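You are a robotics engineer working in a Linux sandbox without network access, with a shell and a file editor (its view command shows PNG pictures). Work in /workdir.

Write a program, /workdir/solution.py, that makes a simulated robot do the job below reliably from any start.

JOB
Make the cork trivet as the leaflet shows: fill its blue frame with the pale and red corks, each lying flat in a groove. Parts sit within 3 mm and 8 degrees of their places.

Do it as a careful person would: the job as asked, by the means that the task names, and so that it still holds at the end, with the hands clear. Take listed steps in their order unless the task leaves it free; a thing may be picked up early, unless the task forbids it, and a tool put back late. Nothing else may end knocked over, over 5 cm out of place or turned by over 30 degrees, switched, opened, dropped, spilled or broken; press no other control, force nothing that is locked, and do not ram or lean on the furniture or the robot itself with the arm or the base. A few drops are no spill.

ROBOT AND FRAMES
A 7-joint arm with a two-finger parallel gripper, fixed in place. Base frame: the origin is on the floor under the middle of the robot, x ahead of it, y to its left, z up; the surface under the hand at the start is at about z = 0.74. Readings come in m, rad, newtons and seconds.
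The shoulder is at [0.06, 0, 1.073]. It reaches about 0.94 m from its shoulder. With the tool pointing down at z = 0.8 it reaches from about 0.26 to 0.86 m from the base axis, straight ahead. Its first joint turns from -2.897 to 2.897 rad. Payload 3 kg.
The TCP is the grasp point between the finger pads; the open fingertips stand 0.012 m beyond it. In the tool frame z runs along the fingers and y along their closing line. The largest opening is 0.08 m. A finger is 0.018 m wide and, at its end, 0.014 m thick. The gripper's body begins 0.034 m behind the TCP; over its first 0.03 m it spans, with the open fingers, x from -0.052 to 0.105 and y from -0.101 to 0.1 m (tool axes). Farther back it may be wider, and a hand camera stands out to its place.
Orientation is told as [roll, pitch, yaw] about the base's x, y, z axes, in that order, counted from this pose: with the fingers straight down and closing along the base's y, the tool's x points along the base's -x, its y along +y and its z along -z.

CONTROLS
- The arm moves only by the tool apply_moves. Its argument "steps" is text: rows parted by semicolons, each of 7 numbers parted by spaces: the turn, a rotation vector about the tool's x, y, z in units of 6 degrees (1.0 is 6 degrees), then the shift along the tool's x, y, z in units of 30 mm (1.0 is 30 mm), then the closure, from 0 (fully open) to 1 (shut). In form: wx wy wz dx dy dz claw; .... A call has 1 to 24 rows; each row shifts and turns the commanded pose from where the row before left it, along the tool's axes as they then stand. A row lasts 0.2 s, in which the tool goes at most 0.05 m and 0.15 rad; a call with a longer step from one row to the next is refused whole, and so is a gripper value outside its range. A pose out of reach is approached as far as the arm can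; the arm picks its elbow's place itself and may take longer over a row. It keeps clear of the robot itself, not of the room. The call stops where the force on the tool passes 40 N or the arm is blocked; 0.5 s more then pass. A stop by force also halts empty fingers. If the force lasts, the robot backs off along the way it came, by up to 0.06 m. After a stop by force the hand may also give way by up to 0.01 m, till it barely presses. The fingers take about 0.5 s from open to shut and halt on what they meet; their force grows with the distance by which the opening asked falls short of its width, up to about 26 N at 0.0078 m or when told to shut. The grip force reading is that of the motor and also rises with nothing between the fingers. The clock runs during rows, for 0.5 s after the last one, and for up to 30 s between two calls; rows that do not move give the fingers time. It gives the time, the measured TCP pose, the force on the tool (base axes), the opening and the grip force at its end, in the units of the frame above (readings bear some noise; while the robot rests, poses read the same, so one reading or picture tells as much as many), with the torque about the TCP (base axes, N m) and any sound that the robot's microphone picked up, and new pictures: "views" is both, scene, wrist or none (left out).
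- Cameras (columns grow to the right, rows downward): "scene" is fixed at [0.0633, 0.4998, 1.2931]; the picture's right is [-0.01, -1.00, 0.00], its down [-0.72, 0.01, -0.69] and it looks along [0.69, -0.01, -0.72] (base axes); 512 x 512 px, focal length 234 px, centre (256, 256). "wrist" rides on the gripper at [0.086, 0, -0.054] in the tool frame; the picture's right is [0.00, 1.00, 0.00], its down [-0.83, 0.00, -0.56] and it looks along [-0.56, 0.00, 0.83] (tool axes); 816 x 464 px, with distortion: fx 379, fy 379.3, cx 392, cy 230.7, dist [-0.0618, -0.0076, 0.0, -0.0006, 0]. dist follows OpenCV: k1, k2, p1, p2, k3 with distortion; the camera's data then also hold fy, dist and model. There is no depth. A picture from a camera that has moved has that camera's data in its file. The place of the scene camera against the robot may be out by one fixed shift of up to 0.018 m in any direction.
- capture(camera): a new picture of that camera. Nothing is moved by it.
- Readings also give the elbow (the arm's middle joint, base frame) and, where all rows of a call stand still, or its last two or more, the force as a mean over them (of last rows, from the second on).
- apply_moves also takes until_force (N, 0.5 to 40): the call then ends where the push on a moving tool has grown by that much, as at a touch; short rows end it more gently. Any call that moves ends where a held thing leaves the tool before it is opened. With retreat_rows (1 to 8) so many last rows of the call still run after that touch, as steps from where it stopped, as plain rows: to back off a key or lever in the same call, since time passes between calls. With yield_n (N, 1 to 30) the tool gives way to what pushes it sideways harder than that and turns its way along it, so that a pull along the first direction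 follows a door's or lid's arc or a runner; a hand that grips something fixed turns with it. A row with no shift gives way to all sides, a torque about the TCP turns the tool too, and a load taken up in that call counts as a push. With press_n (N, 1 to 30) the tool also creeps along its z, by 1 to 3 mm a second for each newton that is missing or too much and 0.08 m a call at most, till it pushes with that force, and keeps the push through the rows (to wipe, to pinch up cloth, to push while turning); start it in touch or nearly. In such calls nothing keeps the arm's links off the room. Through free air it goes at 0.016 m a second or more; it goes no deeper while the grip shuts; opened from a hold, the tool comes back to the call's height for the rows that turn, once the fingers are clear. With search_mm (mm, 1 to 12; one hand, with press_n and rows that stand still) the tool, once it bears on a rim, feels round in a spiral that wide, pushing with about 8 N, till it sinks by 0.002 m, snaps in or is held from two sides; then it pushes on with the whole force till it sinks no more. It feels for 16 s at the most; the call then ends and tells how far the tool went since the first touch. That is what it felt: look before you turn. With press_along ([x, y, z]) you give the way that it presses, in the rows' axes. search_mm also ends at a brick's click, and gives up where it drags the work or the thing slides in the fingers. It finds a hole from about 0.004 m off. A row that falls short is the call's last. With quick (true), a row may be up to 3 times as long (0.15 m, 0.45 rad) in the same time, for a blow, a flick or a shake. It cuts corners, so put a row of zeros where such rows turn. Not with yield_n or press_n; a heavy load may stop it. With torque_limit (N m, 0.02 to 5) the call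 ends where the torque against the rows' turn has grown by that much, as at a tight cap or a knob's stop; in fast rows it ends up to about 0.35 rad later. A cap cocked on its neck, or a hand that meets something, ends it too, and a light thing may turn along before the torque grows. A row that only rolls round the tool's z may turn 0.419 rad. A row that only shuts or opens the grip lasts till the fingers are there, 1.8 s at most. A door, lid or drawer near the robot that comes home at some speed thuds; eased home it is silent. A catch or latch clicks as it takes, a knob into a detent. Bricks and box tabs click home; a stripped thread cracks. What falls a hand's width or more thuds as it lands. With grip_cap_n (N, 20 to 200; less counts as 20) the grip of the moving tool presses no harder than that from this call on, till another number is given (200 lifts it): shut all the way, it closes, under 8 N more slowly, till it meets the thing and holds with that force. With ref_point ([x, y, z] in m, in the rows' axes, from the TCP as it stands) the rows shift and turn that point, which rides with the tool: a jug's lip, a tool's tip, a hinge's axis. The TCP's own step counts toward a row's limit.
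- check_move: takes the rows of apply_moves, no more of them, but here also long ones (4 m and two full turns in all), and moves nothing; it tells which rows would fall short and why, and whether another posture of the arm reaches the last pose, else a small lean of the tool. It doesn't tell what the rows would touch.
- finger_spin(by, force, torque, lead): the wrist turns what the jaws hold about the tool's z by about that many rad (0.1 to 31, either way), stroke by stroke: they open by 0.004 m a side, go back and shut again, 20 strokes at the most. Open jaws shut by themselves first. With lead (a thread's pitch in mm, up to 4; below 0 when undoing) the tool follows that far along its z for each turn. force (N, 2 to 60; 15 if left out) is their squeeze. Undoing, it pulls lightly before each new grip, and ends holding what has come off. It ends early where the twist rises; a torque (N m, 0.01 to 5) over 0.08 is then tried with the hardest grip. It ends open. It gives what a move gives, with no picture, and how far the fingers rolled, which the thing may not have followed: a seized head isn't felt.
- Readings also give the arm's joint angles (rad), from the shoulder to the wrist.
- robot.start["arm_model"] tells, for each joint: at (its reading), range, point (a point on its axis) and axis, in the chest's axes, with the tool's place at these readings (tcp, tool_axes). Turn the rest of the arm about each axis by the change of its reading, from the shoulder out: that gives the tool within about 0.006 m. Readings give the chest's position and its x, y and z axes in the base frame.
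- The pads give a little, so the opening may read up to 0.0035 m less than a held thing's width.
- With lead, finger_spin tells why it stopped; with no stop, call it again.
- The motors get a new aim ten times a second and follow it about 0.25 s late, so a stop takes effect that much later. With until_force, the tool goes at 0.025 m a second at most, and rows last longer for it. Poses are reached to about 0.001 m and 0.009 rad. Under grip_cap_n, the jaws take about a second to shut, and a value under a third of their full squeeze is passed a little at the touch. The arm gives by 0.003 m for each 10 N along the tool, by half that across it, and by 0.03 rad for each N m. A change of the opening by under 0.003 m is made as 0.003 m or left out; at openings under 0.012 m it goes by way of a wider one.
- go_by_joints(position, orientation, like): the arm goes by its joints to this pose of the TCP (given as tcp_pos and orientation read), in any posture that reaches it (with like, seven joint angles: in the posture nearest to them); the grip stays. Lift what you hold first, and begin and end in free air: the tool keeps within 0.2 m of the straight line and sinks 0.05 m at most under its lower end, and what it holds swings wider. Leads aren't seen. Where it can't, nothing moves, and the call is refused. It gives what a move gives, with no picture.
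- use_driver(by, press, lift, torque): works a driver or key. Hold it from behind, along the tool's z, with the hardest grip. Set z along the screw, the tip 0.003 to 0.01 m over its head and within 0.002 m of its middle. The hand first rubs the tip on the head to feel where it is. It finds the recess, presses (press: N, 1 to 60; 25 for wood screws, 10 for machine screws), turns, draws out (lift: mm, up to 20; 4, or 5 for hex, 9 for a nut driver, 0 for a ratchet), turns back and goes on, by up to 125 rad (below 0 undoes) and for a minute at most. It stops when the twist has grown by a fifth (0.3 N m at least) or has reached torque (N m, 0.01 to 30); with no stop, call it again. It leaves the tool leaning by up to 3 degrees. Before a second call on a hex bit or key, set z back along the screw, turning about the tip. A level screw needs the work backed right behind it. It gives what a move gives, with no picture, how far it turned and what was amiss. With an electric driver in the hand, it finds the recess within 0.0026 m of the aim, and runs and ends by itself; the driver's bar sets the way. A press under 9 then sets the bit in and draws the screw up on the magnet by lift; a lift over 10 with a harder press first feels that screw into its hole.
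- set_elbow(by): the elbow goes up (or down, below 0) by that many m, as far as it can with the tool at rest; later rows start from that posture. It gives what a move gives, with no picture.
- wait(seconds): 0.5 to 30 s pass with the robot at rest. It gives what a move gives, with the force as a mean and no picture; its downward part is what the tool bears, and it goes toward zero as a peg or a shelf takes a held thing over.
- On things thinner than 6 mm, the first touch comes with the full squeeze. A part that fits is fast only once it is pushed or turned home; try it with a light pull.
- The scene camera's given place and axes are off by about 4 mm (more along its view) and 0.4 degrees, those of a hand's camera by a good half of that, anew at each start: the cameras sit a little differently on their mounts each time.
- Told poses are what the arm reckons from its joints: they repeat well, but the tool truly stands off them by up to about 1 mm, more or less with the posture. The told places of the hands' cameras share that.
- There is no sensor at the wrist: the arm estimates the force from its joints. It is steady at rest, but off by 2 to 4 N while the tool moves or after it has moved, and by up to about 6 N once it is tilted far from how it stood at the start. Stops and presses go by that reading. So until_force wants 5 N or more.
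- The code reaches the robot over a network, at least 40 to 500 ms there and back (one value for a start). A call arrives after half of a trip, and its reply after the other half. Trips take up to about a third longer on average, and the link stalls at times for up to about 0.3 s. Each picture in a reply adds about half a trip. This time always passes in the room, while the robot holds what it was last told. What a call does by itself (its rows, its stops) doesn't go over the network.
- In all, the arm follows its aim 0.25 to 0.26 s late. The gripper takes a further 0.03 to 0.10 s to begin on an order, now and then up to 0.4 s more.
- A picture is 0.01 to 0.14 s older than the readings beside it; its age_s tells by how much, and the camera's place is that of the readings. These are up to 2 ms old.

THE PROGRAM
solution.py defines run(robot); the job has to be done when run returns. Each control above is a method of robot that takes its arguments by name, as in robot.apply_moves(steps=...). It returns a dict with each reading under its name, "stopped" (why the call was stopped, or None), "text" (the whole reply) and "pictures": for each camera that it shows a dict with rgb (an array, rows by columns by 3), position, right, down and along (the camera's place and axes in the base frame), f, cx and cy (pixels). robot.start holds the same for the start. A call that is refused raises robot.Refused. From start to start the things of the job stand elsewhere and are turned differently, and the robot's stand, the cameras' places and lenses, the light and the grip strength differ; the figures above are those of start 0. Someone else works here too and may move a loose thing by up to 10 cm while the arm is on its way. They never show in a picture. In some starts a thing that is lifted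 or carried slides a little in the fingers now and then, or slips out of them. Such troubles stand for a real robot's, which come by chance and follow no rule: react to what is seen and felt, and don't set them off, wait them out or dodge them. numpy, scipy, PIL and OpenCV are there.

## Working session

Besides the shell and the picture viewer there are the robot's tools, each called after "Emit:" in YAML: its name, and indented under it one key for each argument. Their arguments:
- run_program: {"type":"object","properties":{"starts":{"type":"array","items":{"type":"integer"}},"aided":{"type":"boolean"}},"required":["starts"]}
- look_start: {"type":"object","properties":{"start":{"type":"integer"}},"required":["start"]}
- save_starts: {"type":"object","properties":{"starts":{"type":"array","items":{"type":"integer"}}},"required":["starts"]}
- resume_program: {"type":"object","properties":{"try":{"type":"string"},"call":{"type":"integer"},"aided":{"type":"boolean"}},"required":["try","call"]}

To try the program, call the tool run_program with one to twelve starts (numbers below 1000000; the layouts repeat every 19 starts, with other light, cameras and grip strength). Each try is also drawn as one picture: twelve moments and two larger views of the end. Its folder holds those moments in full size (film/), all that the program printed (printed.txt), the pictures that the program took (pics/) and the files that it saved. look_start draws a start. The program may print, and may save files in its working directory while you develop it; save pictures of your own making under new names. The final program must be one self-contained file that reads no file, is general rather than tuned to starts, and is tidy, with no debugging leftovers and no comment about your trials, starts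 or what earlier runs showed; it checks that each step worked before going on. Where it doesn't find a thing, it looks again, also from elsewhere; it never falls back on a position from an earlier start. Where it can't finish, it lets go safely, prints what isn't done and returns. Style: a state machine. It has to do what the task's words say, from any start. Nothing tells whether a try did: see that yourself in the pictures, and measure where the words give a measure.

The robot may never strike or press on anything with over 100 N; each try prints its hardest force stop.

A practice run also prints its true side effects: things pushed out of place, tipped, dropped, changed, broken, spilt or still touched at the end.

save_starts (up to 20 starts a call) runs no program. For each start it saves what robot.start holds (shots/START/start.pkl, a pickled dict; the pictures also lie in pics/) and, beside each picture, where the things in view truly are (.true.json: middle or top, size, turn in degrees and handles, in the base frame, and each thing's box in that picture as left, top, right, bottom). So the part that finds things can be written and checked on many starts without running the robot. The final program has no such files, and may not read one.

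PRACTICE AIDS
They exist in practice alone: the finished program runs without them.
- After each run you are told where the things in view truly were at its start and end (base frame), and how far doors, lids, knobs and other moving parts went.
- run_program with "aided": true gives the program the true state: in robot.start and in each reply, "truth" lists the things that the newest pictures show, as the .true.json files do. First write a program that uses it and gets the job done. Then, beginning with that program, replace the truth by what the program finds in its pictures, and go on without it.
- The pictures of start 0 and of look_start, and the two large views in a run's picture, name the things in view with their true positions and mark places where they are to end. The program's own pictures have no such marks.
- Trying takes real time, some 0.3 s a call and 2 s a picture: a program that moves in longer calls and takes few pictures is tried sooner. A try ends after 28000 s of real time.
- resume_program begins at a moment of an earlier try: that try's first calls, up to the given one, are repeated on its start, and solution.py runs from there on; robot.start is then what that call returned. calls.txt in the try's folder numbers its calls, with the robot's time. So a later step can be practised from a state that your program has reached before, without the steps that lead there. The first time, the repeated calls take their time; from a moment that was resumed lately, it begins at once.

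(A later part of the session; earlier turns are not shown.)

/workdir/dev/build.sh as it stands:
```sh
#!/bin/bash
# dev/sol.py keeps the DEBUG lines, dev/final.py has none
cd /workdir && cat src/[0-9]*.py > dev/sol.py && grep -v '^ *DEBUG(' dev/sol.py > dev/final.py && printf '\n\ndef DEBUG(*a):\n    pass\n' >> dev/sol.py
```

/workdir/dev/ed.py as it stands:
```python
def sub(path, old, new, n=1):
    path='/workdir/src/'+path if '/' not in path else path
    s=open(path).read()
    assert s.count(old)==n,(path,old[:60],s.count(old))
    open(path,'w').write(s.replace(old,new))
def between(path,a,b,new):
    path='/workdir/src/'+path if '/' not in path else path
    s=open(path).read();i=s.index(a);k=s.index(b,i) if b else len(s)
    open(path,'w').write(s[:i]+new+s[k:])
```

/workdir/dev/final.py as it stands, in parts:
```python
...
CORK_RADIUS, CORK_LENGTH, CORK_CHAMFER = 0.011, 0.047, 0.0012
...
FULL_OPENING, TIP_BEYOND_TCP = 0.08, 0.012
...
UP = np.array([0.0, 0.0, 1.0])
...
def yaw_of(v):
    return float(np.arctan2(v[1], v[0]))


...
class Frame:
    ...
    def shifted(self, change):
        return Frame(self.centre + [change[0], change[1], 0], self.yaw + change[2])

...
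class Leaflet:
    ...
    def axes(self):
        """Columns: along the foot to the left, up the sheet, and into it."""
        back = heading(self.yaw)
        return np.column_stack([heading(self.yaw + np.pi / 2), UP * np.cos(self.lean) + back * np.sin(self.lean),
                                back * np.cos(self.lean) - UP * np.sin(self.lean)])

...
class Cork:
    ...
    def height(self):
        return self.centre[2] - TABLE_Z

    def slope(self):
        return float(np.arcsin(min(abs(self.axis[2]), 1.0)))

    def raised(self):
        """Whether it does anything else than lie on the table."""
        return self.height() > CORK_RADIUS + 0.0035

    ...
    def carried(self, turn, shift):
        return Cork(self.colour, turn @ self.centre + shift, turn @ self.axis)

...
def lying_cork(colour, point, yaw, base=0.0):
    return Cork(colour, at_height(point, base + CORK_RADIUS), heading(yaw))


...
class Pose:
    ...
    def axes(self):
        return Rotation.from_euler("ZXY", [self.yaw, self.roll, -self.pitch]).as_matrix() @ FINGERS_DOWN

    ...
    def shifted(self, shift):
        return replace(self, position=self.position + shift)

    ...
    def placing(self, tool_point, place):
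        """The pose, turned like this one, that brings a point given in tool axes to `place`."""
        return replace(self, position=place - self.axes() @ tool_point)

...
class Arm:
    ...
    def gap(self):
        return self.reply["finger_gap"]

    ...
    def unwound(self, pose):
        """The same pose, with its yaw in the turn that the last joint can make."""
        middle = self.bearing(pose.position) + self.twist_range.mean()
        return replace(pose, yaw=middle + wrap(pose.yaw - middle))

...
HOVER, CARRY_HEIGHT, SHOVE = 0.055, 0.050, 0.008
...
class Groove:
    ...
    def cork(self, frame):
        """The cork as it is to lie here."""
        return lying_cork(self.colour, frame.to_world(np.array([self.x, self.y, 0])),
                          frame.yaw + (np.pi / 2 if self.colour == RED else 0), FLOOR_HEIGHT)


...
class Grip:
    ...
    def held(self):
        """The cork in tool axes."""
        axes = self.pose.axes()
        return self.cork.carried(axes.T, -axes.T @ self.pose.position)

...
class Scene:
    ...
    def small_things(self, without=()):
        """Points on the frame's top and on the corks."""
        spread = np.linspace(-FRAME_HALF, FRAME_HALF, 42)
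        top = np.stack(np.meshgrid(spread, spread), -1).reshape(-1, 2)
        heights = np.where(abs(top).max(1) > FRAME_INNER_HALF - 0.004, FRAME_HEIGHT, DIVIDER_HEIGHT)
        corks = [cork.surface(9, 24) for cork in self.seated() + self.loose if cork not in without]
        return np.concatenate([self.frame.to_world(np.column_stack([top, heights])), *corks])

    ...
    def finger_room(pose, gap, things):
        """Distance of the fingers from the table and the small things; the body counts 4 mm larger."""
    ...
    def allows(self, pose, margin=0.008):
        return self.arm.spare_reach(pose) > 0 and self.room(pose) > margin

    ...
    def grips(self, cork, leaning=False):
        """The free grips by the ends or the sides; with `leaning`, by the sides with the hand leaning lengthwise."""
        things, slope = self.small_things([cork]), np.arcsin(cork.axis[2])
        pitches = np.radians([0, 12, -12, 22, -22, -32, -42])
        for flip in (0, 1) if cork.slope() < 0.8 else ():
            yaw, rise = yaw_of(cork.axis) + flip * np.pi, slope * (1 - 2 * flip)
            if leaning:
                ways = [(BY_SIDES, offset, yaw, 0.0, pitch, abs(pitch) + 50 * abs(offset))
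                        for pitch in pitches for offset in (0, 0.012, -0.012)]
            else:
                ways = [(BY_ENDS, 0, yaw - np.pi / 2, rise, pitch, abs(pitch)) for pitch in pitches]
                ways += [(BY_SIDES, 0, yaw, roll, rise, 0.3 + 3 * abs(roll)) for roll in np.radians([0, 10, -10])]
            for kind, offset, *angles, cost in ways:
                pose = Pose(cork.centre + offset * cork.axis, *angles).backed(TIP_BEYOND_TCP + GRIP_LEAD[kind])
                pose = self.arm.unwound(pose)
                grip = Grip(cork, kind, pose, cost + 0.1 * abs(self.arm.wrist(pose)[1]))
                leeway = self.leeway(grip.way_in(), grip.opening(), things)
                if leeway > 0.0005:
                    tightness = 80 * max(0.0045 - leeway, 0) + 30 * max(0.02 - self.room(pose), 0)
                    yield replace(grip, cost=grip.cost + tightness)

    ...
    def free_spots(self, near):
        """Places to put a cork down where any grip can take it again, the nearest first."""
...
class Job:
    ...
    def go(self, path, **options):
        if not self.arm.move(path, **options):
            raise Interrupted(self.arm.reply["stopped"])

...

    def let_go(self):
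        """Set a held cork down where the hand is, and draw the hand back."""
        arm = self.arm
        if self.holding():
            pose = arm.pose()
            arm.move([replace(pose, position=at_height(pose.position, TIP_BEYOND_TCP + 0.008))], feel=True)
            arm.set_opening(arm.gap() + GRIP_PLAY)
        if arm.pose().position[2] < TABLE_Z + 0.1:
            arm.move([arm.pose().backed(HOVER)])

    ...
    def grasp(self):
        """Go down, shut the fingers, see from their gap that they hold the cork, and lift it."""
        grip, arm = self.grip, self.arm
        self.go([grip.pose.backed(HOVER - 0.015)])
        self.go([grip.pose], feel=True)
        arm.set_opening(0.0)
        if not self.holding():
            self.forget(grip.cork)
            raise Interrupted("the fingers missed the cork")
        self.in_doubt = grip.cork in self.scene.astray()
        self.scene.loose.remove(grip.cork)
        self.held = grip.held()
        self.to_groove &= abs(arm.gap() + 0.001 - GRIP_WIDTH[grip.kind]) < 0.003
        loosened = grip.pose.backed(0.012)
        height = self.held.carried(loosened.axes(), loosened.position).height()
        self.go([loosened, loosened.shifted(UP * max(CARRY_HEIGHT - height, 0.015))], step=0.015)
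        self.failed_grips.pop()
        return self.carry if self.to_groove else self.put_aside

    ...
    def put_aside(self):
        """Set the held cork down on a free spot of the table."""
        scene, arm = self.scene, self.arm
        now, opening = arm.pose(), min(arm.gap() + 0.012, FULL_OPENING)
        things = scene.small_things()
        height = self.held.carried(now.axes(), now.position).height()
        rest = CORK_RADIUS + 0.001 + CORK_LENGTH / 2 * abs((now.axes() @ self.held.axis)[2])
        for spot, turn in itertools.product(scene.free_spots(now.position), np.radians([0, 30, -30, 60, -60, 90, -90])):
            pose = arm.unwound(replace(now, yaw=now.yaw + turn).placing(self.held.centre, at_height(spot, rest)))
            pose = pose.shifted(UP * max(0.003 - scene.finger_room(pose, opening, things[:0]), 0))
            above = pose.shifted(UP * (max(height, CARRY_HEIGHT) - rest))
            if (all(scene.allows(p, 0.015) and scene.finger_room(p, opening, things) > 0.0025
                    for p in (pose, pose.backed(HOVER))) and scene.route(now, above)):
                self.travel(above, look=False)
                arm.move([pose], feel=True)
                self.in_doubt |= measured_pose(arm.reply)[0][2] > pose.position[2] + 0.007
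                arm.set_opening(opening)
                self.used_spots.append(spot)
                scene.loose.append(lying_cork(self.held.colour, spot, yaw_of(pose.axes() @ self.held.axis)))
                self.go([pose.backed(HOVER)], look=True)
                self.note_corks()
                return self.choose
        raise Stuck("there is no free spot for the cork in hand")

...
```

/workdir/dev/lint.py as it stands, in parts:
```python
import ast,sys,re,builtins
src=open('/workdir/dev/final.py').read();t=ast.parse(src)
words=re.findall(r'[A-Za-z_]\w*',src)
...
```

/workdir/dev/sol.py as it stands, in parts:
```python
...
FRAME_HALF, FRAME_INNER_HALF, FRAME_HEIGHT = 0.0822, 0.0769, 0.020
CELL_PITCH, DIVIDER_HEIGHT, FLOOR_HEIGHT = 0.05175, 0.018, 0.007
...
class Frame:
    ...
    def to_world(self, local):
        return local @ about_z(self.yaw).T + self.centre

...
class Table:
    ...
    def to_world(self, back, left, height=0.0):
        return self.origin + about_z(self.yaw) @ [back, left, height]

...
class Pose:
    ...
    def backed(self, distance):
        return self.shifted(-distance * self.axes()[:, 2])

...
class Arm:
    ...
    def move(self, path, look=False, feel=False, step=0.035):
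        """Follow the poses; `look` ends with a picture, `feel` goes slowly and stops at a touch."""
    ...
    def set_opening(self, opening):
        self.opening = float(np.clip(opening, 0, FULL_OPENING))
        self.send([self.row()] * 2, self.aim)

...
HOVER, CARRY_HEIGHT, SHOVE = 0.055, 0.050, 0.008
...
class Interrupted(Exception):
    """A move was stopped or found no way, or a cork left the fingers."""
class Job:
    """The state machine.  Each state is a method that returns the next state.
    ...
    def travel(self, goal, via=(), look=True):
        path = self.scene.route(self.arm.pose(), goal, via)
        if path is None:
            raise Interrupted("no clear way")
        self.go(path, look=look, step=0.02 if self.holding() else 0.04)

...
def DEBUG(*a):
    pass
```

View /workdir/my/a.png

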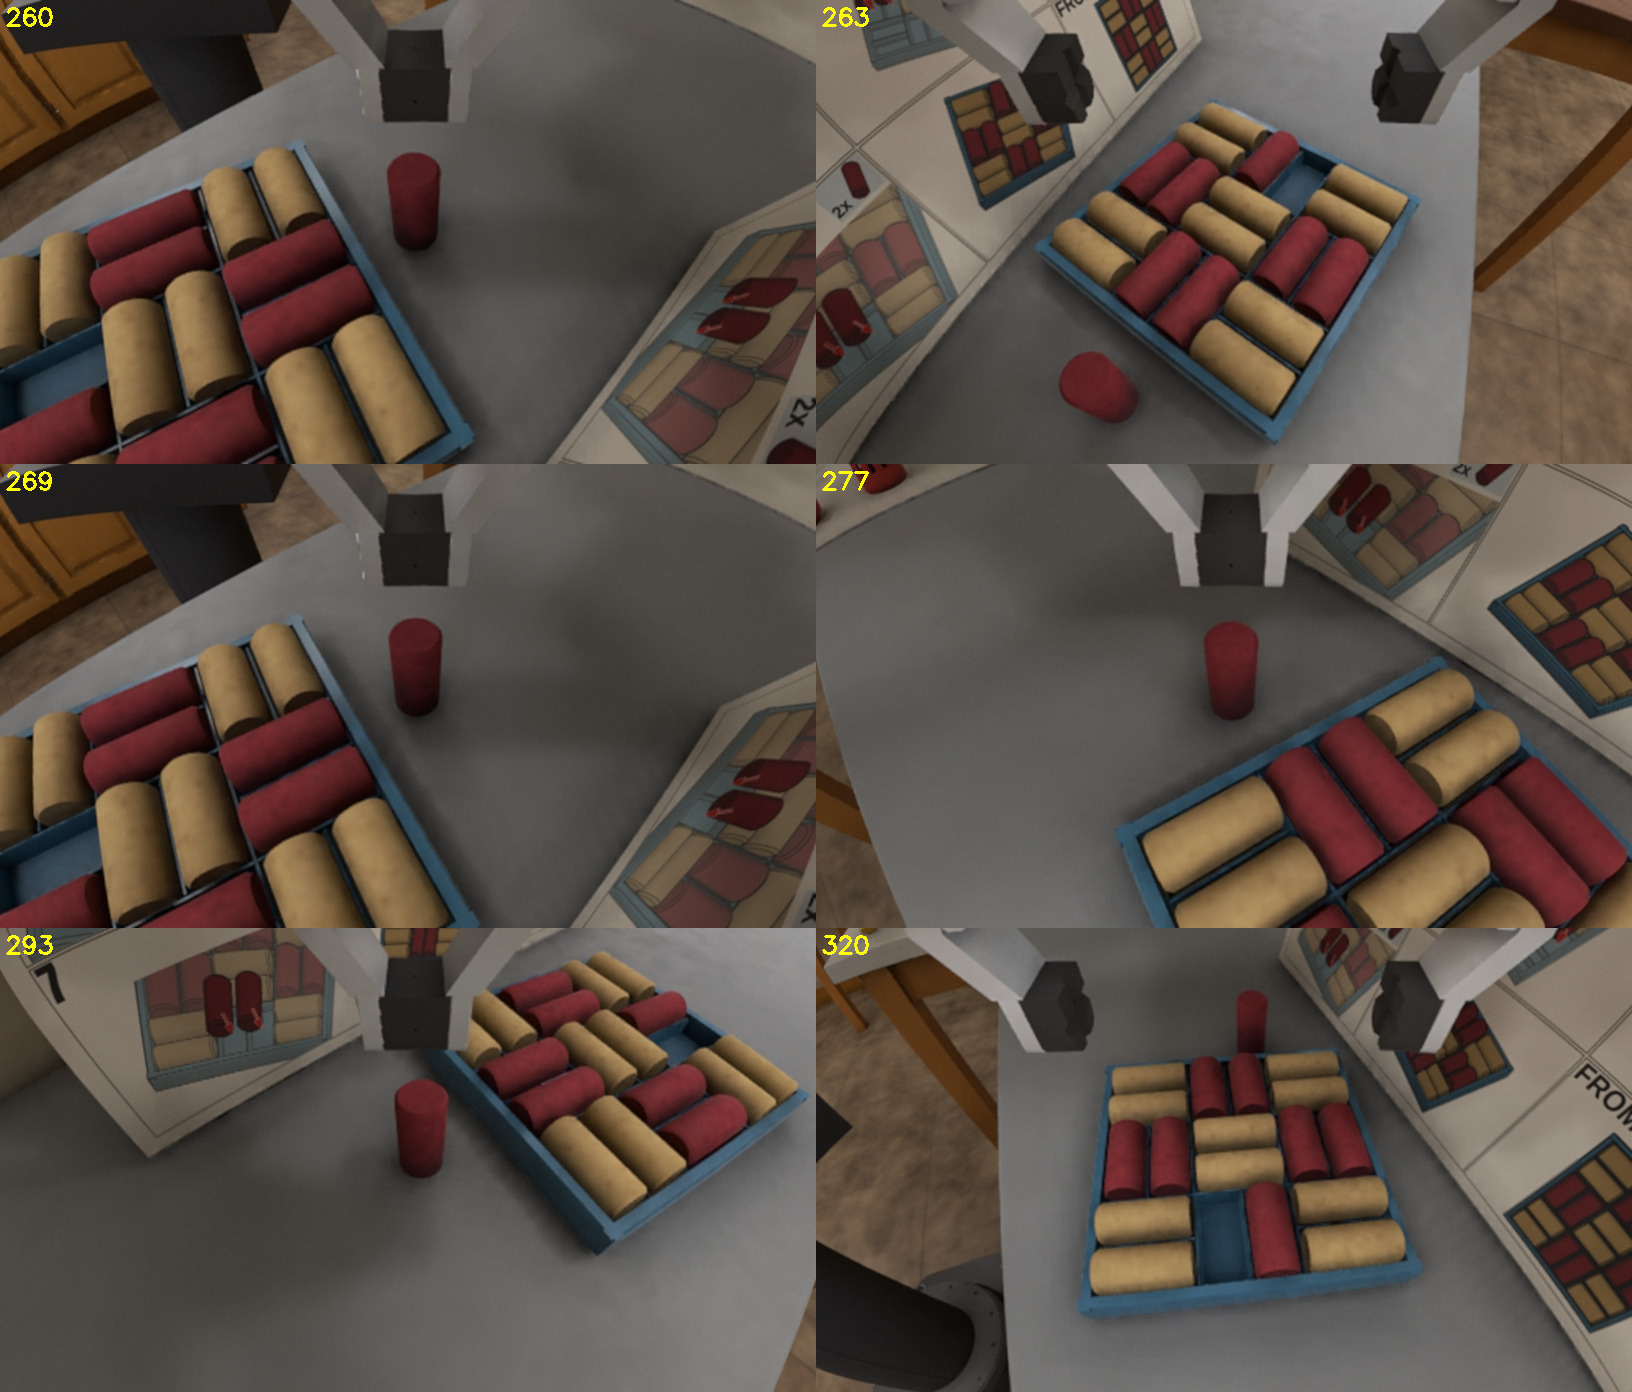

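```bash
cd /workdir; cat dev/mk_resume.py dev/setup.py dev/deploy.sh dev/faults2.py dev/ed.py; cut -c1-300 dev/resume.py | head -60; cat src/55_block.py
```

```text
from setup import *
import base64,io
x=sys.argv[1]
L,j=setup(x)
blob=pickle.dumps((j.camera,j.scene.frame,j.scene.leaflet,j.scene.table),protocol=2)
open('resume.py','w').write(f'''

def run(robot):
    import pickle, base64, io
    class U(pickle.Unpickler):
        def find_class(self, module, name):
            return globals()[name] if module == "sol" else super().find_class(module, name)
    cam, f, lf, tb = U(io.BytesIO(base64.b64decode({base64.b64encode(blob)!r}))).load()
    robot.start.setdefault("arm_model", {L[0][2]["arm_model"]!r})
    job = Job(robot)
    job.camera, job.scene, job.in_doubt = cam, Scene(job.arm, f, lf, tb), True
    job.find_frame = job.choose
    job.run()
''')
print(len(blob))
"""Rebuild camera/scene of a logged run (cached)."""
from logs import *
import sol as S, os
class Replay:
    class Refused(Exception): pass
    class End(Exception): pass
    def __init__(self,L,strict=True): self.L=L;self.i=0;self.start=unpack(L[0][2]);self.strict=strict
    def __getattr__(self,name):
        def call(**kw):
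            self.i+=1
            if self.i>=len(self.L): raise Replay.End('end of log')
            if self.strict and self.L[self.i][1]!=kw: raise Replay.End(f'differs at {self.i}')
            return unpack(self.L[self.i][2])
        return call
def setup(x):
    L=loadlog(x);c=rundir(x)+'/setup.pkl'
    if not os.path.exists(c):
        S.print=lambda *a:None
        rb=Replay(L,False);j=S.Job(rb);st=j.find_frame
        while j.scene is None: j.visits[st.__name__]+=1;st=st()
        pickle.dump((j.camera,j.scene.frame,j.scene.leaflet,j.scene.table),open(c,'wb'));del S.print
    cam,f,lf,tb=pickle.load(open(c,'rb'))
    j=S.Job(Replay(L,False));j.camera=cam;j.scene=S.Scene(j.arm,f,lf,tb)
    return L,j
def tcorks(r): return [t for t in r.get('truth',[]) if 'cork' in t['name']]
def draw(v,corks,col=(0,255,0)):
    im=(v.rgb*1.3).clip(0,255).astype('uint8')[...,::-1].copy()
    for c in corks:
        for p in S.cork_outline(v,c)[1]: cv2.circle(im,tuple(np.rint(p).astype(int).tolist()),1,col,-1)
    return np.ascontiguousarray(im[::-1,::-1])
#!/bin/bash
cd /workdir && dev/build.sh && cat dev/sol.py ${1:+dev/$1} dev/wrap.py > solution.py && python3 -c "import ast;ast.parse(open('solution.py').read())" && wc -l solution.py


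# ---- DEV: deliberate faults
MODE = "drop ghost"


class Faulty(Job):
    def __init__(self, robot):
        super().__init__(robot)
        self.rng = np.random.default_rng(int(robot.start["pictures"]["wrist"]["rgb"].sum()))
        self.done = set()

    def once(self, what, chance):
        key = (what, id(self.groove))
        if what not in MODE or key in self.done:
            return False
        self.done.add(key)
        return self.rng.random() < chance

    def choose(self):
        scene = self.scene
        if "ghost" in MODE and len(scene.seated()) == 1 and "ghost" not in self.done:
            self.done.add("ghost")
            scene.loose.append(lying_cork(PALE, scene.table.to_world(scene.table.low[0] - 0.012, 0.0), scene.table.yaw + np.pi / 2))
            DEBUG("FAULT ghost")
        return super().choose()

    def approach(self):
        if self.to_groove and self.once("cork", 0.25):
            old = self.grip.cork
            new = lying_cork(old.colour, old.centre + self.rng.uniform(0.01, 0.1) * heading(self.rng.uniform(0, 6.3)), self.rng.uniform(0, 3))
            if self.scene.frame.distance(new.centre) > 0.03 and self.scene.table.inside(new.centre) > 0.03:
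                i = self.scene.loose.index(old)
                self.scene.loose[i] = new
                grip = self.best_grip(self.scene.grips(new))
                if grip:
                    self.grip = grip
                    DEBUG("FAULT cork", (new.centre - old.centre).round(3))
                else:
                    self.scene.loose[i] = old
        return super().approach()

    def carry(self):
        scene, arm = self.scene, self.arm
        if self.once("frame", 0.15):
            old = scene.frame
            scene.frame = old.shifted([*(self.rng.uniform(0.003, 0.1) * heading(scene.table.yaw + self.rng.choice([-1, 1]) * self.rng.uniform(1.5, 2.2)))[:2], self.rng.uniform(-.4, .4) * self.rng.integers(2)])
            DEBUG("FAULT frame", (scene.frame.centre - old.centre).round(3), round(np.degrees(scene.frame.yaw - old.yaw)))
        if self.once("drop", 0.25):
            target = self.groove.cork(scene.frame)
            ways = scene.ways_to_lay(self.held, target)
            goal = ways[0].shifted(UP * (CARRY_HEIGHT - target.height()))
            poses = arm.pose().steps_to(goal, 0.02, 0.13)
            k = int(self.rng.uniform(0.45, 1.0) * len(poses))
            if scene.route(arm.pose(), goal) == [goal] and 0 < k < 24:
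                rows, (position, axes) = [], arm.aim
                for n, pose in enumerate(poses[:k + 1]):
                    if n >= k - 1:
                        arm.opening = GRIP_WIDTH[self.grip.kind] + 0.008
                    rows.append(arm.row(Rotation.from_matrix(axes.T @ pose.axes()).as_rotvec(), (pose.position - position) @ axes))
                    position, axes = pose.position, pose.axes()
                arm.send(rows, (position, axes))
                arm.set_opening(0.0)
                DEBUG("FAULT drop", position.round(3), round(1000 * scene.frame.distance(position)))
                raise Interrupted("dropped")
        return super().carry()

    def lay(self):
        if self.once("shift", 0.35):
            shift = self.rng.choice([-1, 1]) * self.rng.uniform(0.003, 0.006)
            self.lay_pose = self.lay_pose.shifted(self.groove.cork(self.scene.frame).axis * shift)
            DEBUG("FAULT shift", self.scene.grooves.index(self.groove), self.grip.kind, round(shift * 1000, 1))
            arm, width, hover = self.arm, GRIP_WIDTH[self.grip.kind], self.arm.pose()
            release = self.scene.lowest_release(self.lay_pose, width)
            arm.move([release.shifted(UP * max(hover.position[2] - release.position[2] - 0.004, 0.003)), release], feel=True)
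            self.inspected = False
            arm.set_opening(width + RELEASE_PLAY)
            self.go([release.shifted(UP * 0.04)], look=True)
            return self.check
        return super().lay()


def run(robot):
    Faulty(robot).run()
def sub(path, old, new, n=1):
    path='/workdir/src/'+path if '/' not in path else path
    s=open(path).read()
    assert s.count(old)==n,(path,old[:60],s.count(old))
    open(path,'w').write(s.replace(old,new))
def between(path,a,b,new):
    path='/workdir/src/'+path if '/' not in path else path
    s=open(path).read();i=s.index(a);k=s.index(b,i) if b else len(s)
    open(path,'w').write(s[:i]+new+s[k:])


def run(robot):
    import pickle, base64, io
    class U(pickle.Unpickler):
        def find_class(self, module, name):
            return globals()[name] if module == "sol" else super().find_class(module, name)
    cam, f, lf, tb = U(io.BytesIO(base64.b64decode(b'gAIoY3NvbApIYW5kQ2FtZXJhCnEAKYFxAX1xAihYBgAAAG9mZnNldHEDY251bXB5Ll9jb3JlLm11bHRpYXJyYXkKX3JlY29uc3RydWN0CnEEY251bXB5Cm5kYXJyYXkKcQVLAIVxBmNfY29kZWNzCmVuY29kZQpxB1gBAAAAYnEIWAYAAABsYXRpbjFxCYZxClJxC4dxDFJxDShLAUsDhXEOY251bXB5CmR0eXBlCnEPWAIAAABmOHE
    robot.start.setdefault("arm_model", {'at': [1.33413, -0.48956, 0.11554, 2.67489, 0.06615, 0.9547, 1.39783], 'range': [[-2.86234, 2.86234], [-1.72788, 1.72788], [-2.86234, 2.86234], [0.10472, 3.03687], [-2.86234, 2.86234], [-0.57596, 3.12414], [-3.64774, 2.07694]], 'point': [[0.06, 0.0, 0.0], [0.
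    job = Job(robot)
    job.camera, job.scene, job.in_doubt = cam, Scene(job.arm, f, lf, tb), True
    job.find_frame = job.choose
    job.run()
# ---------------------------------------------------------------- corks astray on the frame

def fit_seat(views, seated, neighbours):
    """The cork in a groove, tried flat and propped on a divider at either end, and how well it agrees."""
    views = [view.without(other.hull() for other in neighbours
                          if np.linalg.norm(other.centre - view.origin) < np.linalg.norm(seated.centre - view.origin))
             for view in views]
    across = np.cross(UP, seated.axis)
    guesses = [seated] + [Cork(seated.colour, seated.centre + 0.0025 * way + 0.0055 * UP, unit(way + 0.27 * UP))
                          for way in (seated.axis, -seated.axis)]
    fits = [fit_cork(views, guess, [0.002 * seated.axis, 0.001 * across, 0.001 * UP], [0.02 * UP, 0.08 * across],
                     (8, 5, 3, 2), DIVIDER_HEIGHT + 0.0005) for guess in guesses]
    return max(fits, key=lambda fit: fit[1])[:2]


def shows_empty(views, seated):
    """Whether most of the top of a cork lying there would be where a view shows blue."""
    top = seated.centre + 0.8 * CORK_RADIUS * UP + np.linspace(-0.4, 0.4, 9)[None, :, None] * CORK_LENGTH * seated.axis
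    return any((looks(BLUE, colours) & in_sight).mean() > 0.6
               for colours, in_sight in (view.plan(top) for view in views))


def unexplained(view, colour, known):
    """The pixels of that colour which none of the known corks accounts for."""
    explained = np.zeros(view.hidden.shape, np.uint8)
    for cork in known:
        if cork.colour == colour:
            explained |= cork_pixels(view, cork)
    return colour_mask(view, colour) & (cv2.dilate(explained, np.ones((5, 5), np.uint8)) == 0)


class Block:
    """The space on and round the frame, cut into small cells that are judged in several views."""
    STEP = 0.002
    LOW, HIGH = np.array([-0.136, -0.136, 0.0]), np.array([0.136, 0.136, 0.064])

    def __init__(self, views, frame, table):
        self.views, self.frame = views, frame
        ticks = [np.arange(low, high + self.STEP / 2, self.STEP) for low, high in zip(self.LOW, self.HIGH)]
        local = np.stack(np.meshgrid(*ticks, indexing="ij"), -1)
        self.cells = frame.to_world(local)
        self.walls = local[..., 2] <= frame_relief(local[:, :, :1, :2])
        self.pixels = [view.project(self.cells).astype(np.float32) for view in views]
        self.shown = [view.shows(pixels) & (table.inside(view.beyond(self.cells)) > 0.008)
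                      for view, pixels in zip(views, self.pixels)]

    def index(self, points):
        return (self.frame.to_local(points) - self.LOW) / self.STEP

    def solid(self, corks):
        solid = self.walls.copy()
        for cork in corks:
            near = tuple(slice(max(int(k) - 14, 0), max(int(k) + 15, 0)) for k in self.index(cork.centre))
            solid[near] |= cork.contains(self.cells[near])
        return solid

    def unshaded(self, view, solid):
        """Which cells nothing solid hides from the camera, worked out layer by layer from the top."""
        x, y, z = self.index(view.origin)
        light = np.ones(solid.shape, np.float32)
        for layer in range(solid.shape[2] - 2, -1, -1):
            spread = (z - layer) / (z - layer - 1)
            rays = np.array([[spread, 0, y * (1 - spread)], [0, spread, x * (1 - spread)]])
            above = light[..., layer + 1] * ~solid[..., layer + 1]
            light[..., layer] = cv2.warpAffine(above, rays, above.shape, borderValue=1)
        return light > 0.75

    def worth(self, colour, known):
        """For each cell, how much speaks for a further cork of that colour there, or against it."""
        solid = self.solid(known)
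        against, support = np.zeros(solid.shape), np.zeros(solid.shape)
        for view, pixels, shown in zip(self.views, self.pixels, self.shown):
            seen = shown & self.unshaded(view, solid)
            may_hide = unexplained(view, RED if colour == PALE else PALE, known)
            against += seen & ~mask_at(colour_mask(view, colour) | may_hide, pixels)
            support += seen & mask_at(unexplained(view, colour, known), pixels)
        return np.where(solid, -2.0, np.where(against > 0, -0.5 - against / 2, support / len(self.views)))

    def further_cork(self, colour, known):
        """The cork of that colour that best explains what the known corks do not, and how well."""
        worth = self.worth(colour, known)
        seeds = self.cells[worth > 0.3]
        if len(seeds) < 60:
            return None, 0.0
        along, radius, angle = (a.ravel() for a in np.meshgrid(np.linspace(-0.47, 0.47, 14) * CORK_LENGTH,
                                                               np.array([0.45, 0.9]) * CORK_RADIUS,
                                                               np.arange(9) * 2 * np.pi / 9))
        body = np.column_stack([along, radius * np.cos(angle + 100 * along), radius * np.sin(angle + 100 * along)])
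        dice = np.random.default_rng(0)
        poses = np.column_stack([seeds[dice.integers(len(seeds), size=3000)],
                                 dice.uniform(0, np.pi, 3000), dice.normal(0, 0.3, 3000)])
        for spread in (1.0, 0.7, 0.45, 0.3, 0.15, 0.08, 0.0):
            axes = Rotation.from_euler("ZY", poses[:, 3:]).as_matrix()
            points = poses[:, None, :3] + body @ axes.transpose(0, 2, 1)
            scores = map_coordinates(worth, np.moveaxis(self.index(points), -1, 0), order=1, cval=-1.0).mean(1)
            order = np.argsort(3 * poses[:, 2] - scores)[:30]
            cork, score = Cork(colour, poses[order[0], :3], axes[order[0], :, 0]), float(scores[order[0]])
            changes = dice.normal(size=(900, 5)) * spread * [0.005, 0.005, 0.004, 0.3, 0.2]
            poses = np.concatenate([poses[order], np.repeat(poses[order], 30, 0) + changes])
        return cork, score
```

```bash
cd /workdir; cp dev/final.py dev/final_v2.py; cp -r src src_v2; cat > /tmp/e1.py <<'EOF'
import sys; sys.path.insert(0,'/workdir/dev')
from ed import *
sub('50_corks.py','''    def raised(self):
''','''    def bottom(self):
        """The height of its lowest point."""
        return self.height() - CORK_RADIUS * np.cos(self.slope()) - CORK_LENGTH / 2 * np.sin(self.slope())

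    def steep(self):
        return self.slope() > 0.8

    def raised(self):
''')
sub('70_plan.py','''        pitches = np.radians([0, 12, -12, 22, -22, -32, -42])
        for flip in (0, 1) if cork.slope() < 0.8 else ():
            yaw, rise = yaw_of(cork.axis) + flip * np.pi, slope * (1 - 2 * flip)
            if leaning:
''','''        pitches = np.radians([0, 12, -12, 22, -22, -32, -42])
        turns = np.radians(np.arange(0, 360, 30 if cork.slope() > 1.35 else 180))
        for turn in turns if leaning or not cork.steep() else ():
            yaw, rise = yaw_of(cork.axis) + turn, slope * np.cos(turn)
            if leaning:
''')
sub('55_block.py','''        poses = np.column_stack([seeds[dice.integers(len(seeds), size=3000)],
                                 dice.uniform(0, np.pi, 3000), dice.normal(0, 0.3, 3000)])
''','''        slopes = np.concatenate([dice.normal(0, 0.3, 3000), dice.normal(np.pi / 2, 0.3, 500)])
        poses = np.column_stack([seeds[dice.integers(len(seeds), size=len(slopes))],
                                 dice.uniform(0, np.pi, len(slopes)), slopes])
''')
sub('80_job.py','''        height = self.held.carried(loosened.axes(), loosened.position).height()
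        self.go([loosened, loosened.shifted(UP * max(CARRY_HEIGHT - height, 0.015))], step=0.015)
''','''        lift = CARRY_HEIGHT - CORK_RADIUS - self.held_at(loosened).bottom()
        self.go([loosened, loosened.shifted(UP * max(lift, 0.015))], step=0.015)
''')
sub('80_job.py','''    def let_go(self):
''','''    def held_at(self, pose):
        """The held cork as it stands with the tool at that pose."""
        return self.held.carried(pose.axes(), pose.position)

    def let_go(self):
''')
between('80_job.py','''        """Set the held cork down on a free spot of the table."""''','''            if (all(scene.allows(p, 0.015)''','''        """Set the held cork down on a free spot of the table; one that stands is tilted so that it comes to lie."""
        scene, arm = self.scene, self.arm
        now, opening = arm.pose(), min(arm.gap() + 0.012, FULL_OPENING)
        things, tilted = scene.small_things(), now
        if self.held_at(now).steep():
            tilted = min((replace(now, pitch=pitch) for pitch in np.radians([-45, 25])),
                         key=lambda pose: self.held_at(pose).slope())
        lift = max(self.held_at(now).bottom(), CARRY_HEIGHT - CORK_RADIUS)
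        for spot, turn in itertools.product(scene.free_spots(now.position), np.radians([0, 30, -30, 60, -60, 90, -90])):
            pose = arm.unwound(replace(tilted, yaw=now.yaw + turn).placing(self.held.centre, spot))
            pose = pose.shifted(UP * (0.001 - self.held_at(pose).bottom()))
            above = pose.shifted(UP * lift)
            pose = pose.shifted(UP * max(0.003 - scene.finger_room(pose, opening, things[:0]), 0))
''')
sub('80_job.py','''lying_cork(self.held.colour, spot, yaw_of(pose.axes() @ self.held.axis))''','''lying_cork(self.held.colour, spot, yaw_of(self.held_at(pose).axis))''')
EOF
python3 /tmp/e1.py && dev/build.sh && python3 dev/lint.py; sed -n '/def put_aside/,/def roll/p' src/80_job.py; grep -n "def at_height" -A4 src/*.py; cd dev; time python3 mk_resume.py 022_start36; cat wrap.py
```

```text
undefined set()
1921 lines; >120: 0 >132: 0 max 120
[]
    def put_aside(self):
        """Set the held cork down on a free spot of the table; one that stands is tilted so that it comes to lie."""
        scene, arm = self.scene, self.arm
        now, opening = arm.pose(), min(arm.gap() + 0.012, FULL_OPENING)
        things, tilted = scene.small_things(), now
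        if self.held_at(now).steep():
            tilted = min((replace(now, pitch=pitch) for pitch in np.radians([-45, 25])),
                         key=lambda pose: self.held_at(pose).slope())
        lift = max(self.held_at(now).bottom(), CARRY_HEIGHT - CORK_RADIUS)
        for spot, turn in itertools.product(scene.free_spots(now.position), np.radians([0, 30, -30, 60, -60, 90, -90])):
            pose = arm.unwound(replace(tilted, yaw=now.yaw + turn).placing(self.held.centre, spot))
            pose = pose.shifted(UP * (0.001 - self.held_at(pose).bottom()))
            above = pose.shifted(UP * lift)
            pose = pose.shifted(UP * max(0.003 - scene.finger_room(pose, opening, things[:0]), 0))
            if (all(scene.allows(p, 0.015) and scene.finger_room(p, opening, things) > 0.0025
                    for p in (pose, pose.backed(HOVER))) and scene.route(now, above)):
                self.travel(above, look=False)
                arm.move([pose], feel=True)
                self.in_doubt |= measured_pose(arm.reply)[0][2] > pose.position[2] + 0.007
                arm.set_opening(opening)
                self.used_spots.append(spot)
                scene.loose.append(lying_cork(self.held.colour, spot, yaw_of(self.held_at(pose).axis)))
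                self.go([pose.backed(HOVER)], look=True)
                self.note_corks()
                return self.choose
        raise Stuck("there is no free spot for the cork in hand")

    def roll(self):
src/10_head.py:51:def at_height(point, height):
src/10_head.py-52-    """The point over `point` that lies `height` above the table."""
src/10_head.py-53-    return np.array([point[0], point[1], TABLE_Z + height])
src/10_head.py-54-
src/10_head.py-55-
1382


# ---- DEV LOGGING (not part of the final program)
_real_run = run


def run(robot):
    import pickle, traceback, builtins, time
    log = []

    def pack(r):
        r = dict(r)
        r["pictures"] = {k: {**p, "rgb": cv2.imencode(".png", p["rgb"], [cv2.IMWRITE_PNG_COMPRESSION, 1])[1]} for k, p in r.get("pictures", {}).items()}
        return r

    class Proxy:
        Refused = robot.Refused
        start = robot.start

        def __getattr__(self, name):
            def call(**kw):
                r = getattr(robot, name)(**kw)
                log.append((name, kw, pack(r)))
                return r
            return call
    log.append(("start", {}, pack(robot.start)))
    lines = []
    global print, DEBUG
    DEBUG = print = lambda *a: lines.append(f"[{len(log) - 1}] " + " ".join(str(x) for x in a))
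    import signal, warnings
    warnings.simplefilter("error", RuntimeWarning)

    def watchdog(*a):
        raise TimeoutError("watchdog")
    try:
        signal.signal(signal.SIGVTALRM, watchdog)
        signal.setitimer(signal.ITIMER_VIRTUAL, 260, 5)
        _real_run(Proxy())
    except Exception:
        lines.append(traceback.format_exc())
    signal.setitimer(signal.ITIMER_VIRTUAL, 0)
    pickle.dump(log, open("log.pkl", "wb"))
    open("trace.txt", "w").write("\n".join(lines) + "\n")
    builtins.print(lines[-1][-300:] if lines else "", "| calls", len(log) - 1, "cpu", round(time.process_time()))
real	0m5.035s
user	0m5.711s
sys	0m0.566s
```

```bash
cd /workdir; python3 - <<'EOF'
s=open('dev/resume.py').read()
s=s.replace('''def run(robot):''','''class Stander(Job):
    stood = 0

    def put_aside(self):
        arm, scene = self.arm, self.scene
        now = arm.pose()
        if self.stood < 2 and self.held_at(now).steep():
            self.stood += 1
            seat = next(g for g in scene.grooves if not g.filled).cork(scene.frame)
            spot = seat.centre + 0.006 * seat.axis if self.stood == 2 else scene.frame.to_world(np.array([-0.02, FRAME_HALF + 0.0135, 0.0]))
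            base = FLOOR_HEIGHT if self.stood == 2 else 0.0
            pose = arm.unwound(replace(now, yaw=yaw_of(seat.axis) + np.pi / 2 * (self.stood == 2)).placing(self.held.centre, spot))
            if not scene.allows(pose):
                pose = arm.unwound(replace(now, yaw=pose.yaw + np.pi).placing(self.held.centre, spot))
            pose = pose.shifted(UP * (base + 0.001 - self.held_at(pose).bottom()))
            self.travel(pose.shifted(UP * 0.045), look=False)
            arm.move([pose], feel=True)
            arm.set_opening(arm.gap() + 0.007)
            self.go([pose.backed(HOVER)], look=True)
            DEBUG("FAULT stood", self.stood, spot.round(3))
            raise Interrupted("stood")
        return super().put_aside()


def run(robot):''').replace('job = Job(robot)','job = Stander(robot)')
open('dev/resume_stand.py','w').write(s)
EOF
dev/deploy.sh resume_stand.py; sed -n 250,258p runs/022_start36/calls.txt | cut -c1-120
```

```text
2021 solution.py
250 560.6 s apply_moves
251 566.2 s apply_moves
252 568.7 s apply_moves
253 571.0 s apply_moves
254 572.1 s apply_moves
255 573.4 s apply_moves
256 575.1 s apply_moves
257 580.1 s apply_moves
258 582.9 s apply_moves
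```

Emit:
resume_program:
  try: "022_start36"
  call: 255
  aided: true

```text
start 36: the program ran to its end; ended at 711 s after 58 calls; force stops 0; side effects: none; picture: runs/023_start36/film.png
truly, at the start (base frame, m): trivet frame middle [0.545, 0.289, 0.75], turned -150.0 degrees; pale cork middle [0.69, 0.219, 0.751], turned 60.0 degrees; pale cork middle [0.587, 0.11, 0.751], turned 53.0 degrees; pale cork middle [0.441, 0.505, 0.751], turned -116.0 degrees; pale cork middle [0.681, 0.07, 0.751], turned -168.0 degrees; pale cork middle [0.474, 0.427, 0.751], turned -135.0 degrees; pale cork middle [0.742, 0.092, 0.751], turned 51.0 degrees; pale cork middle [0.886, 0.167, 0.751], turned 10.0 degrees; pale cork middle [0.736, 0.019, 0.751], turned -148.0 degrees; pale cork middle [0.813, 0.065, 0.751], turned 14.0 degrees; pale cork middle [0.396, 0.437, 0.751], turned -158.0 degrees; red cork middle [0.333, 0.526, 0.751], turned 59.0 degrees; red cork middle [0.378, 0.346, 0.751], turned -166.0 degrees; red cork middle [0.663, 0.163, 0.751], turned 47.0 degrees; red cork middle [0.444, 0.391, 0.751], turned 26.0 degrees; red cork middle [0.36, 0.611, 0.751], turned -8.0 degrees
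truly, at the end (base frame, m): trivet frame middle [0.545, 0.289, 0.75], turned -150.0 degrees; pale cork middle [0.539, 0.3, 0.758], turned -159.0 degrees; pale cork middle [0.481, 0.296, 0.758], turned -159.0 degrees; pale cork middle [0.609, 0.282, 0.758], turned -159.0 degrees; pale cork middle [0.552, 0.278, 0.758], turned -159.0 degrees; pale cork middle [0.468, 0.319, 0.758], turned -60.0 degrees; pale cork middle [0.57, 0.349, 0.758], turned -59.0 degrees; pale cork middle [0.622, 0.259, 0.758], turned -60.0 degrees; pale cork middle [0.533, 0.207, 0.758], turned -60.0 degrees; pale cork middle [0.52, 0.229, 0.758], turned -159.0 degrees; pale cork middle [0.557, 0.371, 0.758], turned 120.0 degrees; red cork middle [0.49, 0.257, 0.758], turned 30.0 degrees; red cork middle [0.53, 0.34, 0.758], turned 30.0 degrees; red cork middle [0.511, 0.269, 0.758], turned -159.0 degrees; red cork middle [0.561, 0.238, 0.758], turned 30.0 degrees; red cork middle [0.582, 0.25, 0.758], turned -149.0 degrees
[58] All corks lie in their grooves. | calls 58 cpu 17
```

```bash
cd /workdir; grep -v "\] groove" runs/023_start36/trace.txt | cut -c1-170; python3 dev/logs.py calls 023_start36 0 58 | grep " P " | cut -c1-100
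```

```text
[0] state choose
[0] state inspect
[3] inspect 3 [-0.4  0.2  0. ] 0.06
[3] stray pale False 0.0 None
[3] stray red False 0.0 None
[3] state choose
[3] state approach
[4] grip sides red [0.4875 0.3827 0.7635] [90.  0.  0.] moved [-1.1 -0.5  0. ] 6.8 2.5
[4] state grasp
[7] gap 0.0215
[8] state put_aside
[12] FAULT stood 1 [0.48  0.363 0.74 ]
[12] Recovering from trouble in the state put_aside: stood.
[12] INTERRUPTED <class '<run_path>.Interrupted'> 
[12] state recover
[15] state choose
[15] state inspect
[18] inspect 3 [-0.1 -0.2  0. ] -0.04
[18] stray pale False 0.0 None
[18] stray red True 0.78 (array([0.48  , 0.3621, 0.7649]), 88)
[18] stray red False 0.0 None
[18] state choose
[18] state approach
[19] grip sides red [0.4788 0.3623 0.7629] [115.   0.   0.] moved [-1.2  0.2 -2. ] 0.0 0.8
[19] state grasp
[22] gap 0.0215
[23] state put_aside
[27] FAULT stood 2 [0.557 0.244 0.758]
[27] Recovering from trouble in the state put_aside: stood.
[27] INTERRUPTED <class '<run_path>.Interrupted'> 
[27] state recover
[30] state choose
[30] state inspect
[33] inspect 3 [0.2 0.2 0. ] -0.02
[33] stray pale False 0.0 None
[33] stray red True 0.64 (array([0.5566, 0.2443, 0.7703]), 90)
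[33] stray red False 0.0 None
[33] state choose
[33] state approach
[34] grip sides red [0.5573 0.2446 0.7704] [26.  0.  0.] moved [0.6 0.3 0.1] 0.0 9.0
[34] state grasp
[37] gap 0.0215
[38] state put_aside
[42] state choose
[42] state inspect
[45] inspect 3 [ 0.  -0.1  0. ] 0.03
[45] stray pale False 0.0 None
[45] stray red False 0.0 None
[45] state choose
[45] state approach
[46] grip ends red [0.611  0.1654 0.751 ] [87. -0.  0.] moved [-0.5  0.   0. ] 6.5 14.5
[46] state grasp
[49] gap 0.0465
[50] state carry
[51] state aim
[51] aim (array([0.7, 0.7, 1.7]), np.float64(0.0))
[51] frame [0.1 0.4 0. ] -0.05 False
[51] state lay
[52] lay 7 None 5.8 [ 0.  -0.3 -0.3]
[54] state check
[54] frame [0.  0.1 0. ] 0.04 False
[54] check 0.97 19.5 0.1
[54] state choose
[54] state inspect
[57] inspect 3 [0. 0. 0.] 0.02
[57] stray pale False 0.0 None
[57] stray red False 0.0 None
[57] state choose
[57] state finish
[58] All corks lie in their grooves.
0 573.4 1  P [0.5837, 0.2514, 0.8217] [0.0, 0.0, 0.52] gap 0.0521 0.0 [-0.4, 0.0, -1.6]  
1 576.0 9  P [0.5048, 0.3073, 0.8852] [0.0, -0.0, -0.41] gap 0.0799 0.0 [0.1, 0.5, -0.1]  
2 579.0 11  P [0.5142, 0.259, 0.8857] [0.0, -0.0, 0.79] gap 0.0799 0.0 [0.2, 1.3, -1.5]  
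3 582.1 11  P [0.5632, 0.2506, 0.8861] [0.0, 0.0, 2.0] gap 0.0799 0.0 [-0.3, -0.3, -0.8]  
4 587.0 6  P [0.4879, 0.3839, 0.8273] [0.0, 0.0, 1.57] gap 0.0317 0.1 [-0.4, -0.5, -1.2]  
12 600.6 3  P [0.4792, 0.3623, 0.8282] [0.0, 0.0, 2.1] gap 0.0284 0.1 [-1.1, 0.2, -1.5]  
15 604.2 1  P [0.4794, 0.3623, 0.8682] [-0.0, 0.0, 2.1] gap 0.0795 0.1 [-0.4, 0.1, -0.7]  
16 606.1 5  P [0.5631, 0.2499, 0.8861] [-0.0, -0.0, 1.99] gap 0.0795 0.0 [-1.3, -0.1, -1.0]  
17 609.1 11  P [0.5144, 0.2588, 0.8852] [0.0, -0.0, 0.79] gap 0.0795 0.1 [-0.6, -0.3, -0.7]  
18 612.1 11  P [0.5044, 0.3076, 0.8861] [0.0, 0.0, -0.41] gap 0.0795 0.0 [-1.4, -2.7, -1.4]  
19 619.8 20  P [0.4794, 0.362, 0.8284] [-0.0, 0.0, 2.01] gap 0.0323 0.2 [1.1, 0.0, 0.6]  
27 635.4 3  P [0.5567, 0.2437, 0.8361] [-0.0, -0.0, -2.61] gap 0.0284 0.1 [1.6, 0.2, -0.3]  
30 639.0 1  P [0.5563, 0.2439, 0.8766] [-0.0, -0.0, -2.61] gap 0.0799 0.1 [-0.2, 1.0, -2.1]  
31 642.7 14  P [0.5625, 0.2499, 0.8852] [-0.0, 0.0, 1.99] gap 0.0799 0.0 [0.6, 0.4, 0.5]  
32 645.7 11  P [0.514, 0.2588, 0.8855] [-0.0, -0.01, 0.79] gap 0.0799 0.0 [1.0, -0.7, -1.3]  
33 648.7 11  P [0.5048, 0.3076, 0.885] [-0.0, 0.0, -0.41] gap 0.0799 0.0 [0.5, -1.2, -1.1]  
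34 654.1 8  P [0.5566, 0.244, 0.8457] [-0.0, 0.0, 0.46] gap 0.0317 0.0 [-1.1, 1.5, -0.7]  
42 668.9 3  P [0.6481, 0.1624, 0.8191] [-0.0, 0.78, -0.06] gap 0.0333 0.1 [-0.6, 1.3, -2.6]  
43 671.9 10  P [0.5051, 0.3076, 0.8855] [0.0, 0.0, -0.41] gap 0.0795 0.0 [-1.0, 0.5, -1.9]  
44 674.9 11  P [0.5152, 0.259, 0.8864] [0.0, -0.0, 0.79] gap 0.0795 0.0 [-0.5, 0.3, -0.6]  
45 677.9 11  P [0.5636, 0.2503, 0.8857] [0.0, 0.0, 1.99] gap 0.0795 0.1 [-0.1, -0.3, -0.4]  
46 681.9 5  P [0.6128, 0.1652, 0.8235] [0.0, -0.0, 1.52] gap 0.0568 0.0 [-0.4, 0.3, -0.4]  
51 692.4 13  P [0.5606, 0.2391, 0.8069] [0.0, 0.0, 0.53] gap 0.0462 41.4 [-0.2, 0.2, -2.0]  
54 697.5 3  P [0.5607, 0.2385, 0.8223] [0.0, 0.0, 0.52] gap 0.0521 0.1 [0.4, 0.8, -0.1]  
55 700.1 9  P [0.5049, 0.3074, 0.8855] [0.0, -0.0, -0.41] gap 0.0799 0.0 [0.1, -1.1, -1.4]  
56 703.1 11  P [0.5154, 0.2591, 0.8854] [-0.0, -0.0, 0.8] gap 0.0799 0.1 [0.4, 0.6, -1.3]  
57 706.1 11  P [0.5634, 0.2498, 0.8854] [0.0, 0.0, 2.0] gap 0.0799 0.2 [-0.6, -0.6, 0.0]  
```

```bash
cd /workdir; dev/build.sh; python3 dev/lint.py; cp dev/final.py solution.py; cp dev/final.py dev/final_v3.py; grep -n "DEBUG\|pickle\|open(" solution.py; diff dev/final_v2.py solution.py | head -90
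```

```text
undefined set()
1921 lines; >120: 0 >132: 0 max 120
[]
603a604,610
>     def bottom(self):
>         """The height of its lowest point."""
>         return self.height() - CORK_RADIUS * np.cos(self.slope()) - CORK_LENGTH / 2 * np.sin(self.slope())
> 
>     def steep(self):
>         return self.slope() > 0.8
> 
899,900c906,908
<         poses = np.column_stack([seeds[dice.integers(len(seeds), size=3000)],
<                                  dice.uniform(0, np.pi, 3000), dice.normal(0, 0.3, 3000)])
---
>         slopes = np.concatenate([dice.normal(0, 0.3, 3000), dice.normal(np.pi / 2, 0.3, 500)])
>         poses = np.column_stack([seeds[dice.integers(len(seeds), size=len(slopes))],
>                                  dice.uniform(0, np.pi, len(slopes)), slopes])
1228,1229c1236,1238
<         for flip in (0, 1) if cork.slope() < 0.8 else ():
<             yaw, rise = yaw_of(cork.axis) + flip * np.pi, slope * (1 - 2 * flip)
---
>         turns = np.radians(np.arange(0, 360, 30 if cork.slope() > 1.35 else 180))
>         for turn in turns if leaning or not cork.steep() else ():
>             yaw, rise = yaw_of(cork.axis) + turn, slope * np.cos(turn)
1418a1428,1431
>     def held_at(self, pose):
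>         """The held cork as it stands with the tool at that pose."""
>         return self.held.carried(pose.axes(), pose.position)
> 
1742,1743c1755,1756
<         height = self.held.carried(loosened.axes(), loosened.position).height()
<         self.go([loosened, loosened.shifted(UP * max(CARRY_HEIGHT - height, 0.015))], step=0.015)
---
>         lift = CARRY_HEIGHT - CORK_RADIUS - self.held_at(loosened).bottom()
>         self.go([loosened, loosened.shifted(UP * max(lift, 0.015))], step=0.015)
1810c1823
<         """Set the held cork down on a free spot of the table."""
---
>         """Set the held cork down on a free spot of the table; one that stands is tilted so that it comes to lie."""
1813,1815c1826,1830
<         things = scene.small_things()
<         height = self.held.carried(now.axes(), now.position).height()
<         rest = CORK_RADIUS + 0.001 + CORK_LENGTH / 2 * abs((now.axes() @ self.held.axis)[2])
---
>         things, tilted = scene.small_things(), now
>         if self.held_at(now).steep():
>             tilted = min((replace(now, pitch=pitch) for pitch in np.radians([-45, 25])),
>                          key=lambda pose: self.held_at(pose).slope())
>         lift = max(self.held_at(now).bottom(), CARRY_HEIGHT - CORK_RADIUS)
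1817c1832,1834
<             pose = arm.unwound(replace(now, yaw=now.yaw + turn).placing(self.held.centre, at_height(spot, rest)))
---
>             pose = arm.unwound(replace(tilted, yaw=now.yaw + turn).placing(self.held.centre, spot))
>             pose = pose.shifted(UP * (0.001 - self.held_at(pose).bottom()))
>             above = pose.shifted(UP * lift)
1819d1835
<             above = pose.shifted(UP * (max(height, CARRY_HEIGHT) - rest))
1827c1843
<                 scene.loose.append(lying_cork(self.held.colour, spot, yaw_of(pose.axes() @ self.held.axis)))
---
>                 scene.loose.append(lying_cork(self.held.colour, spot, yaw_of(self.held_at(pose).axis)))
```

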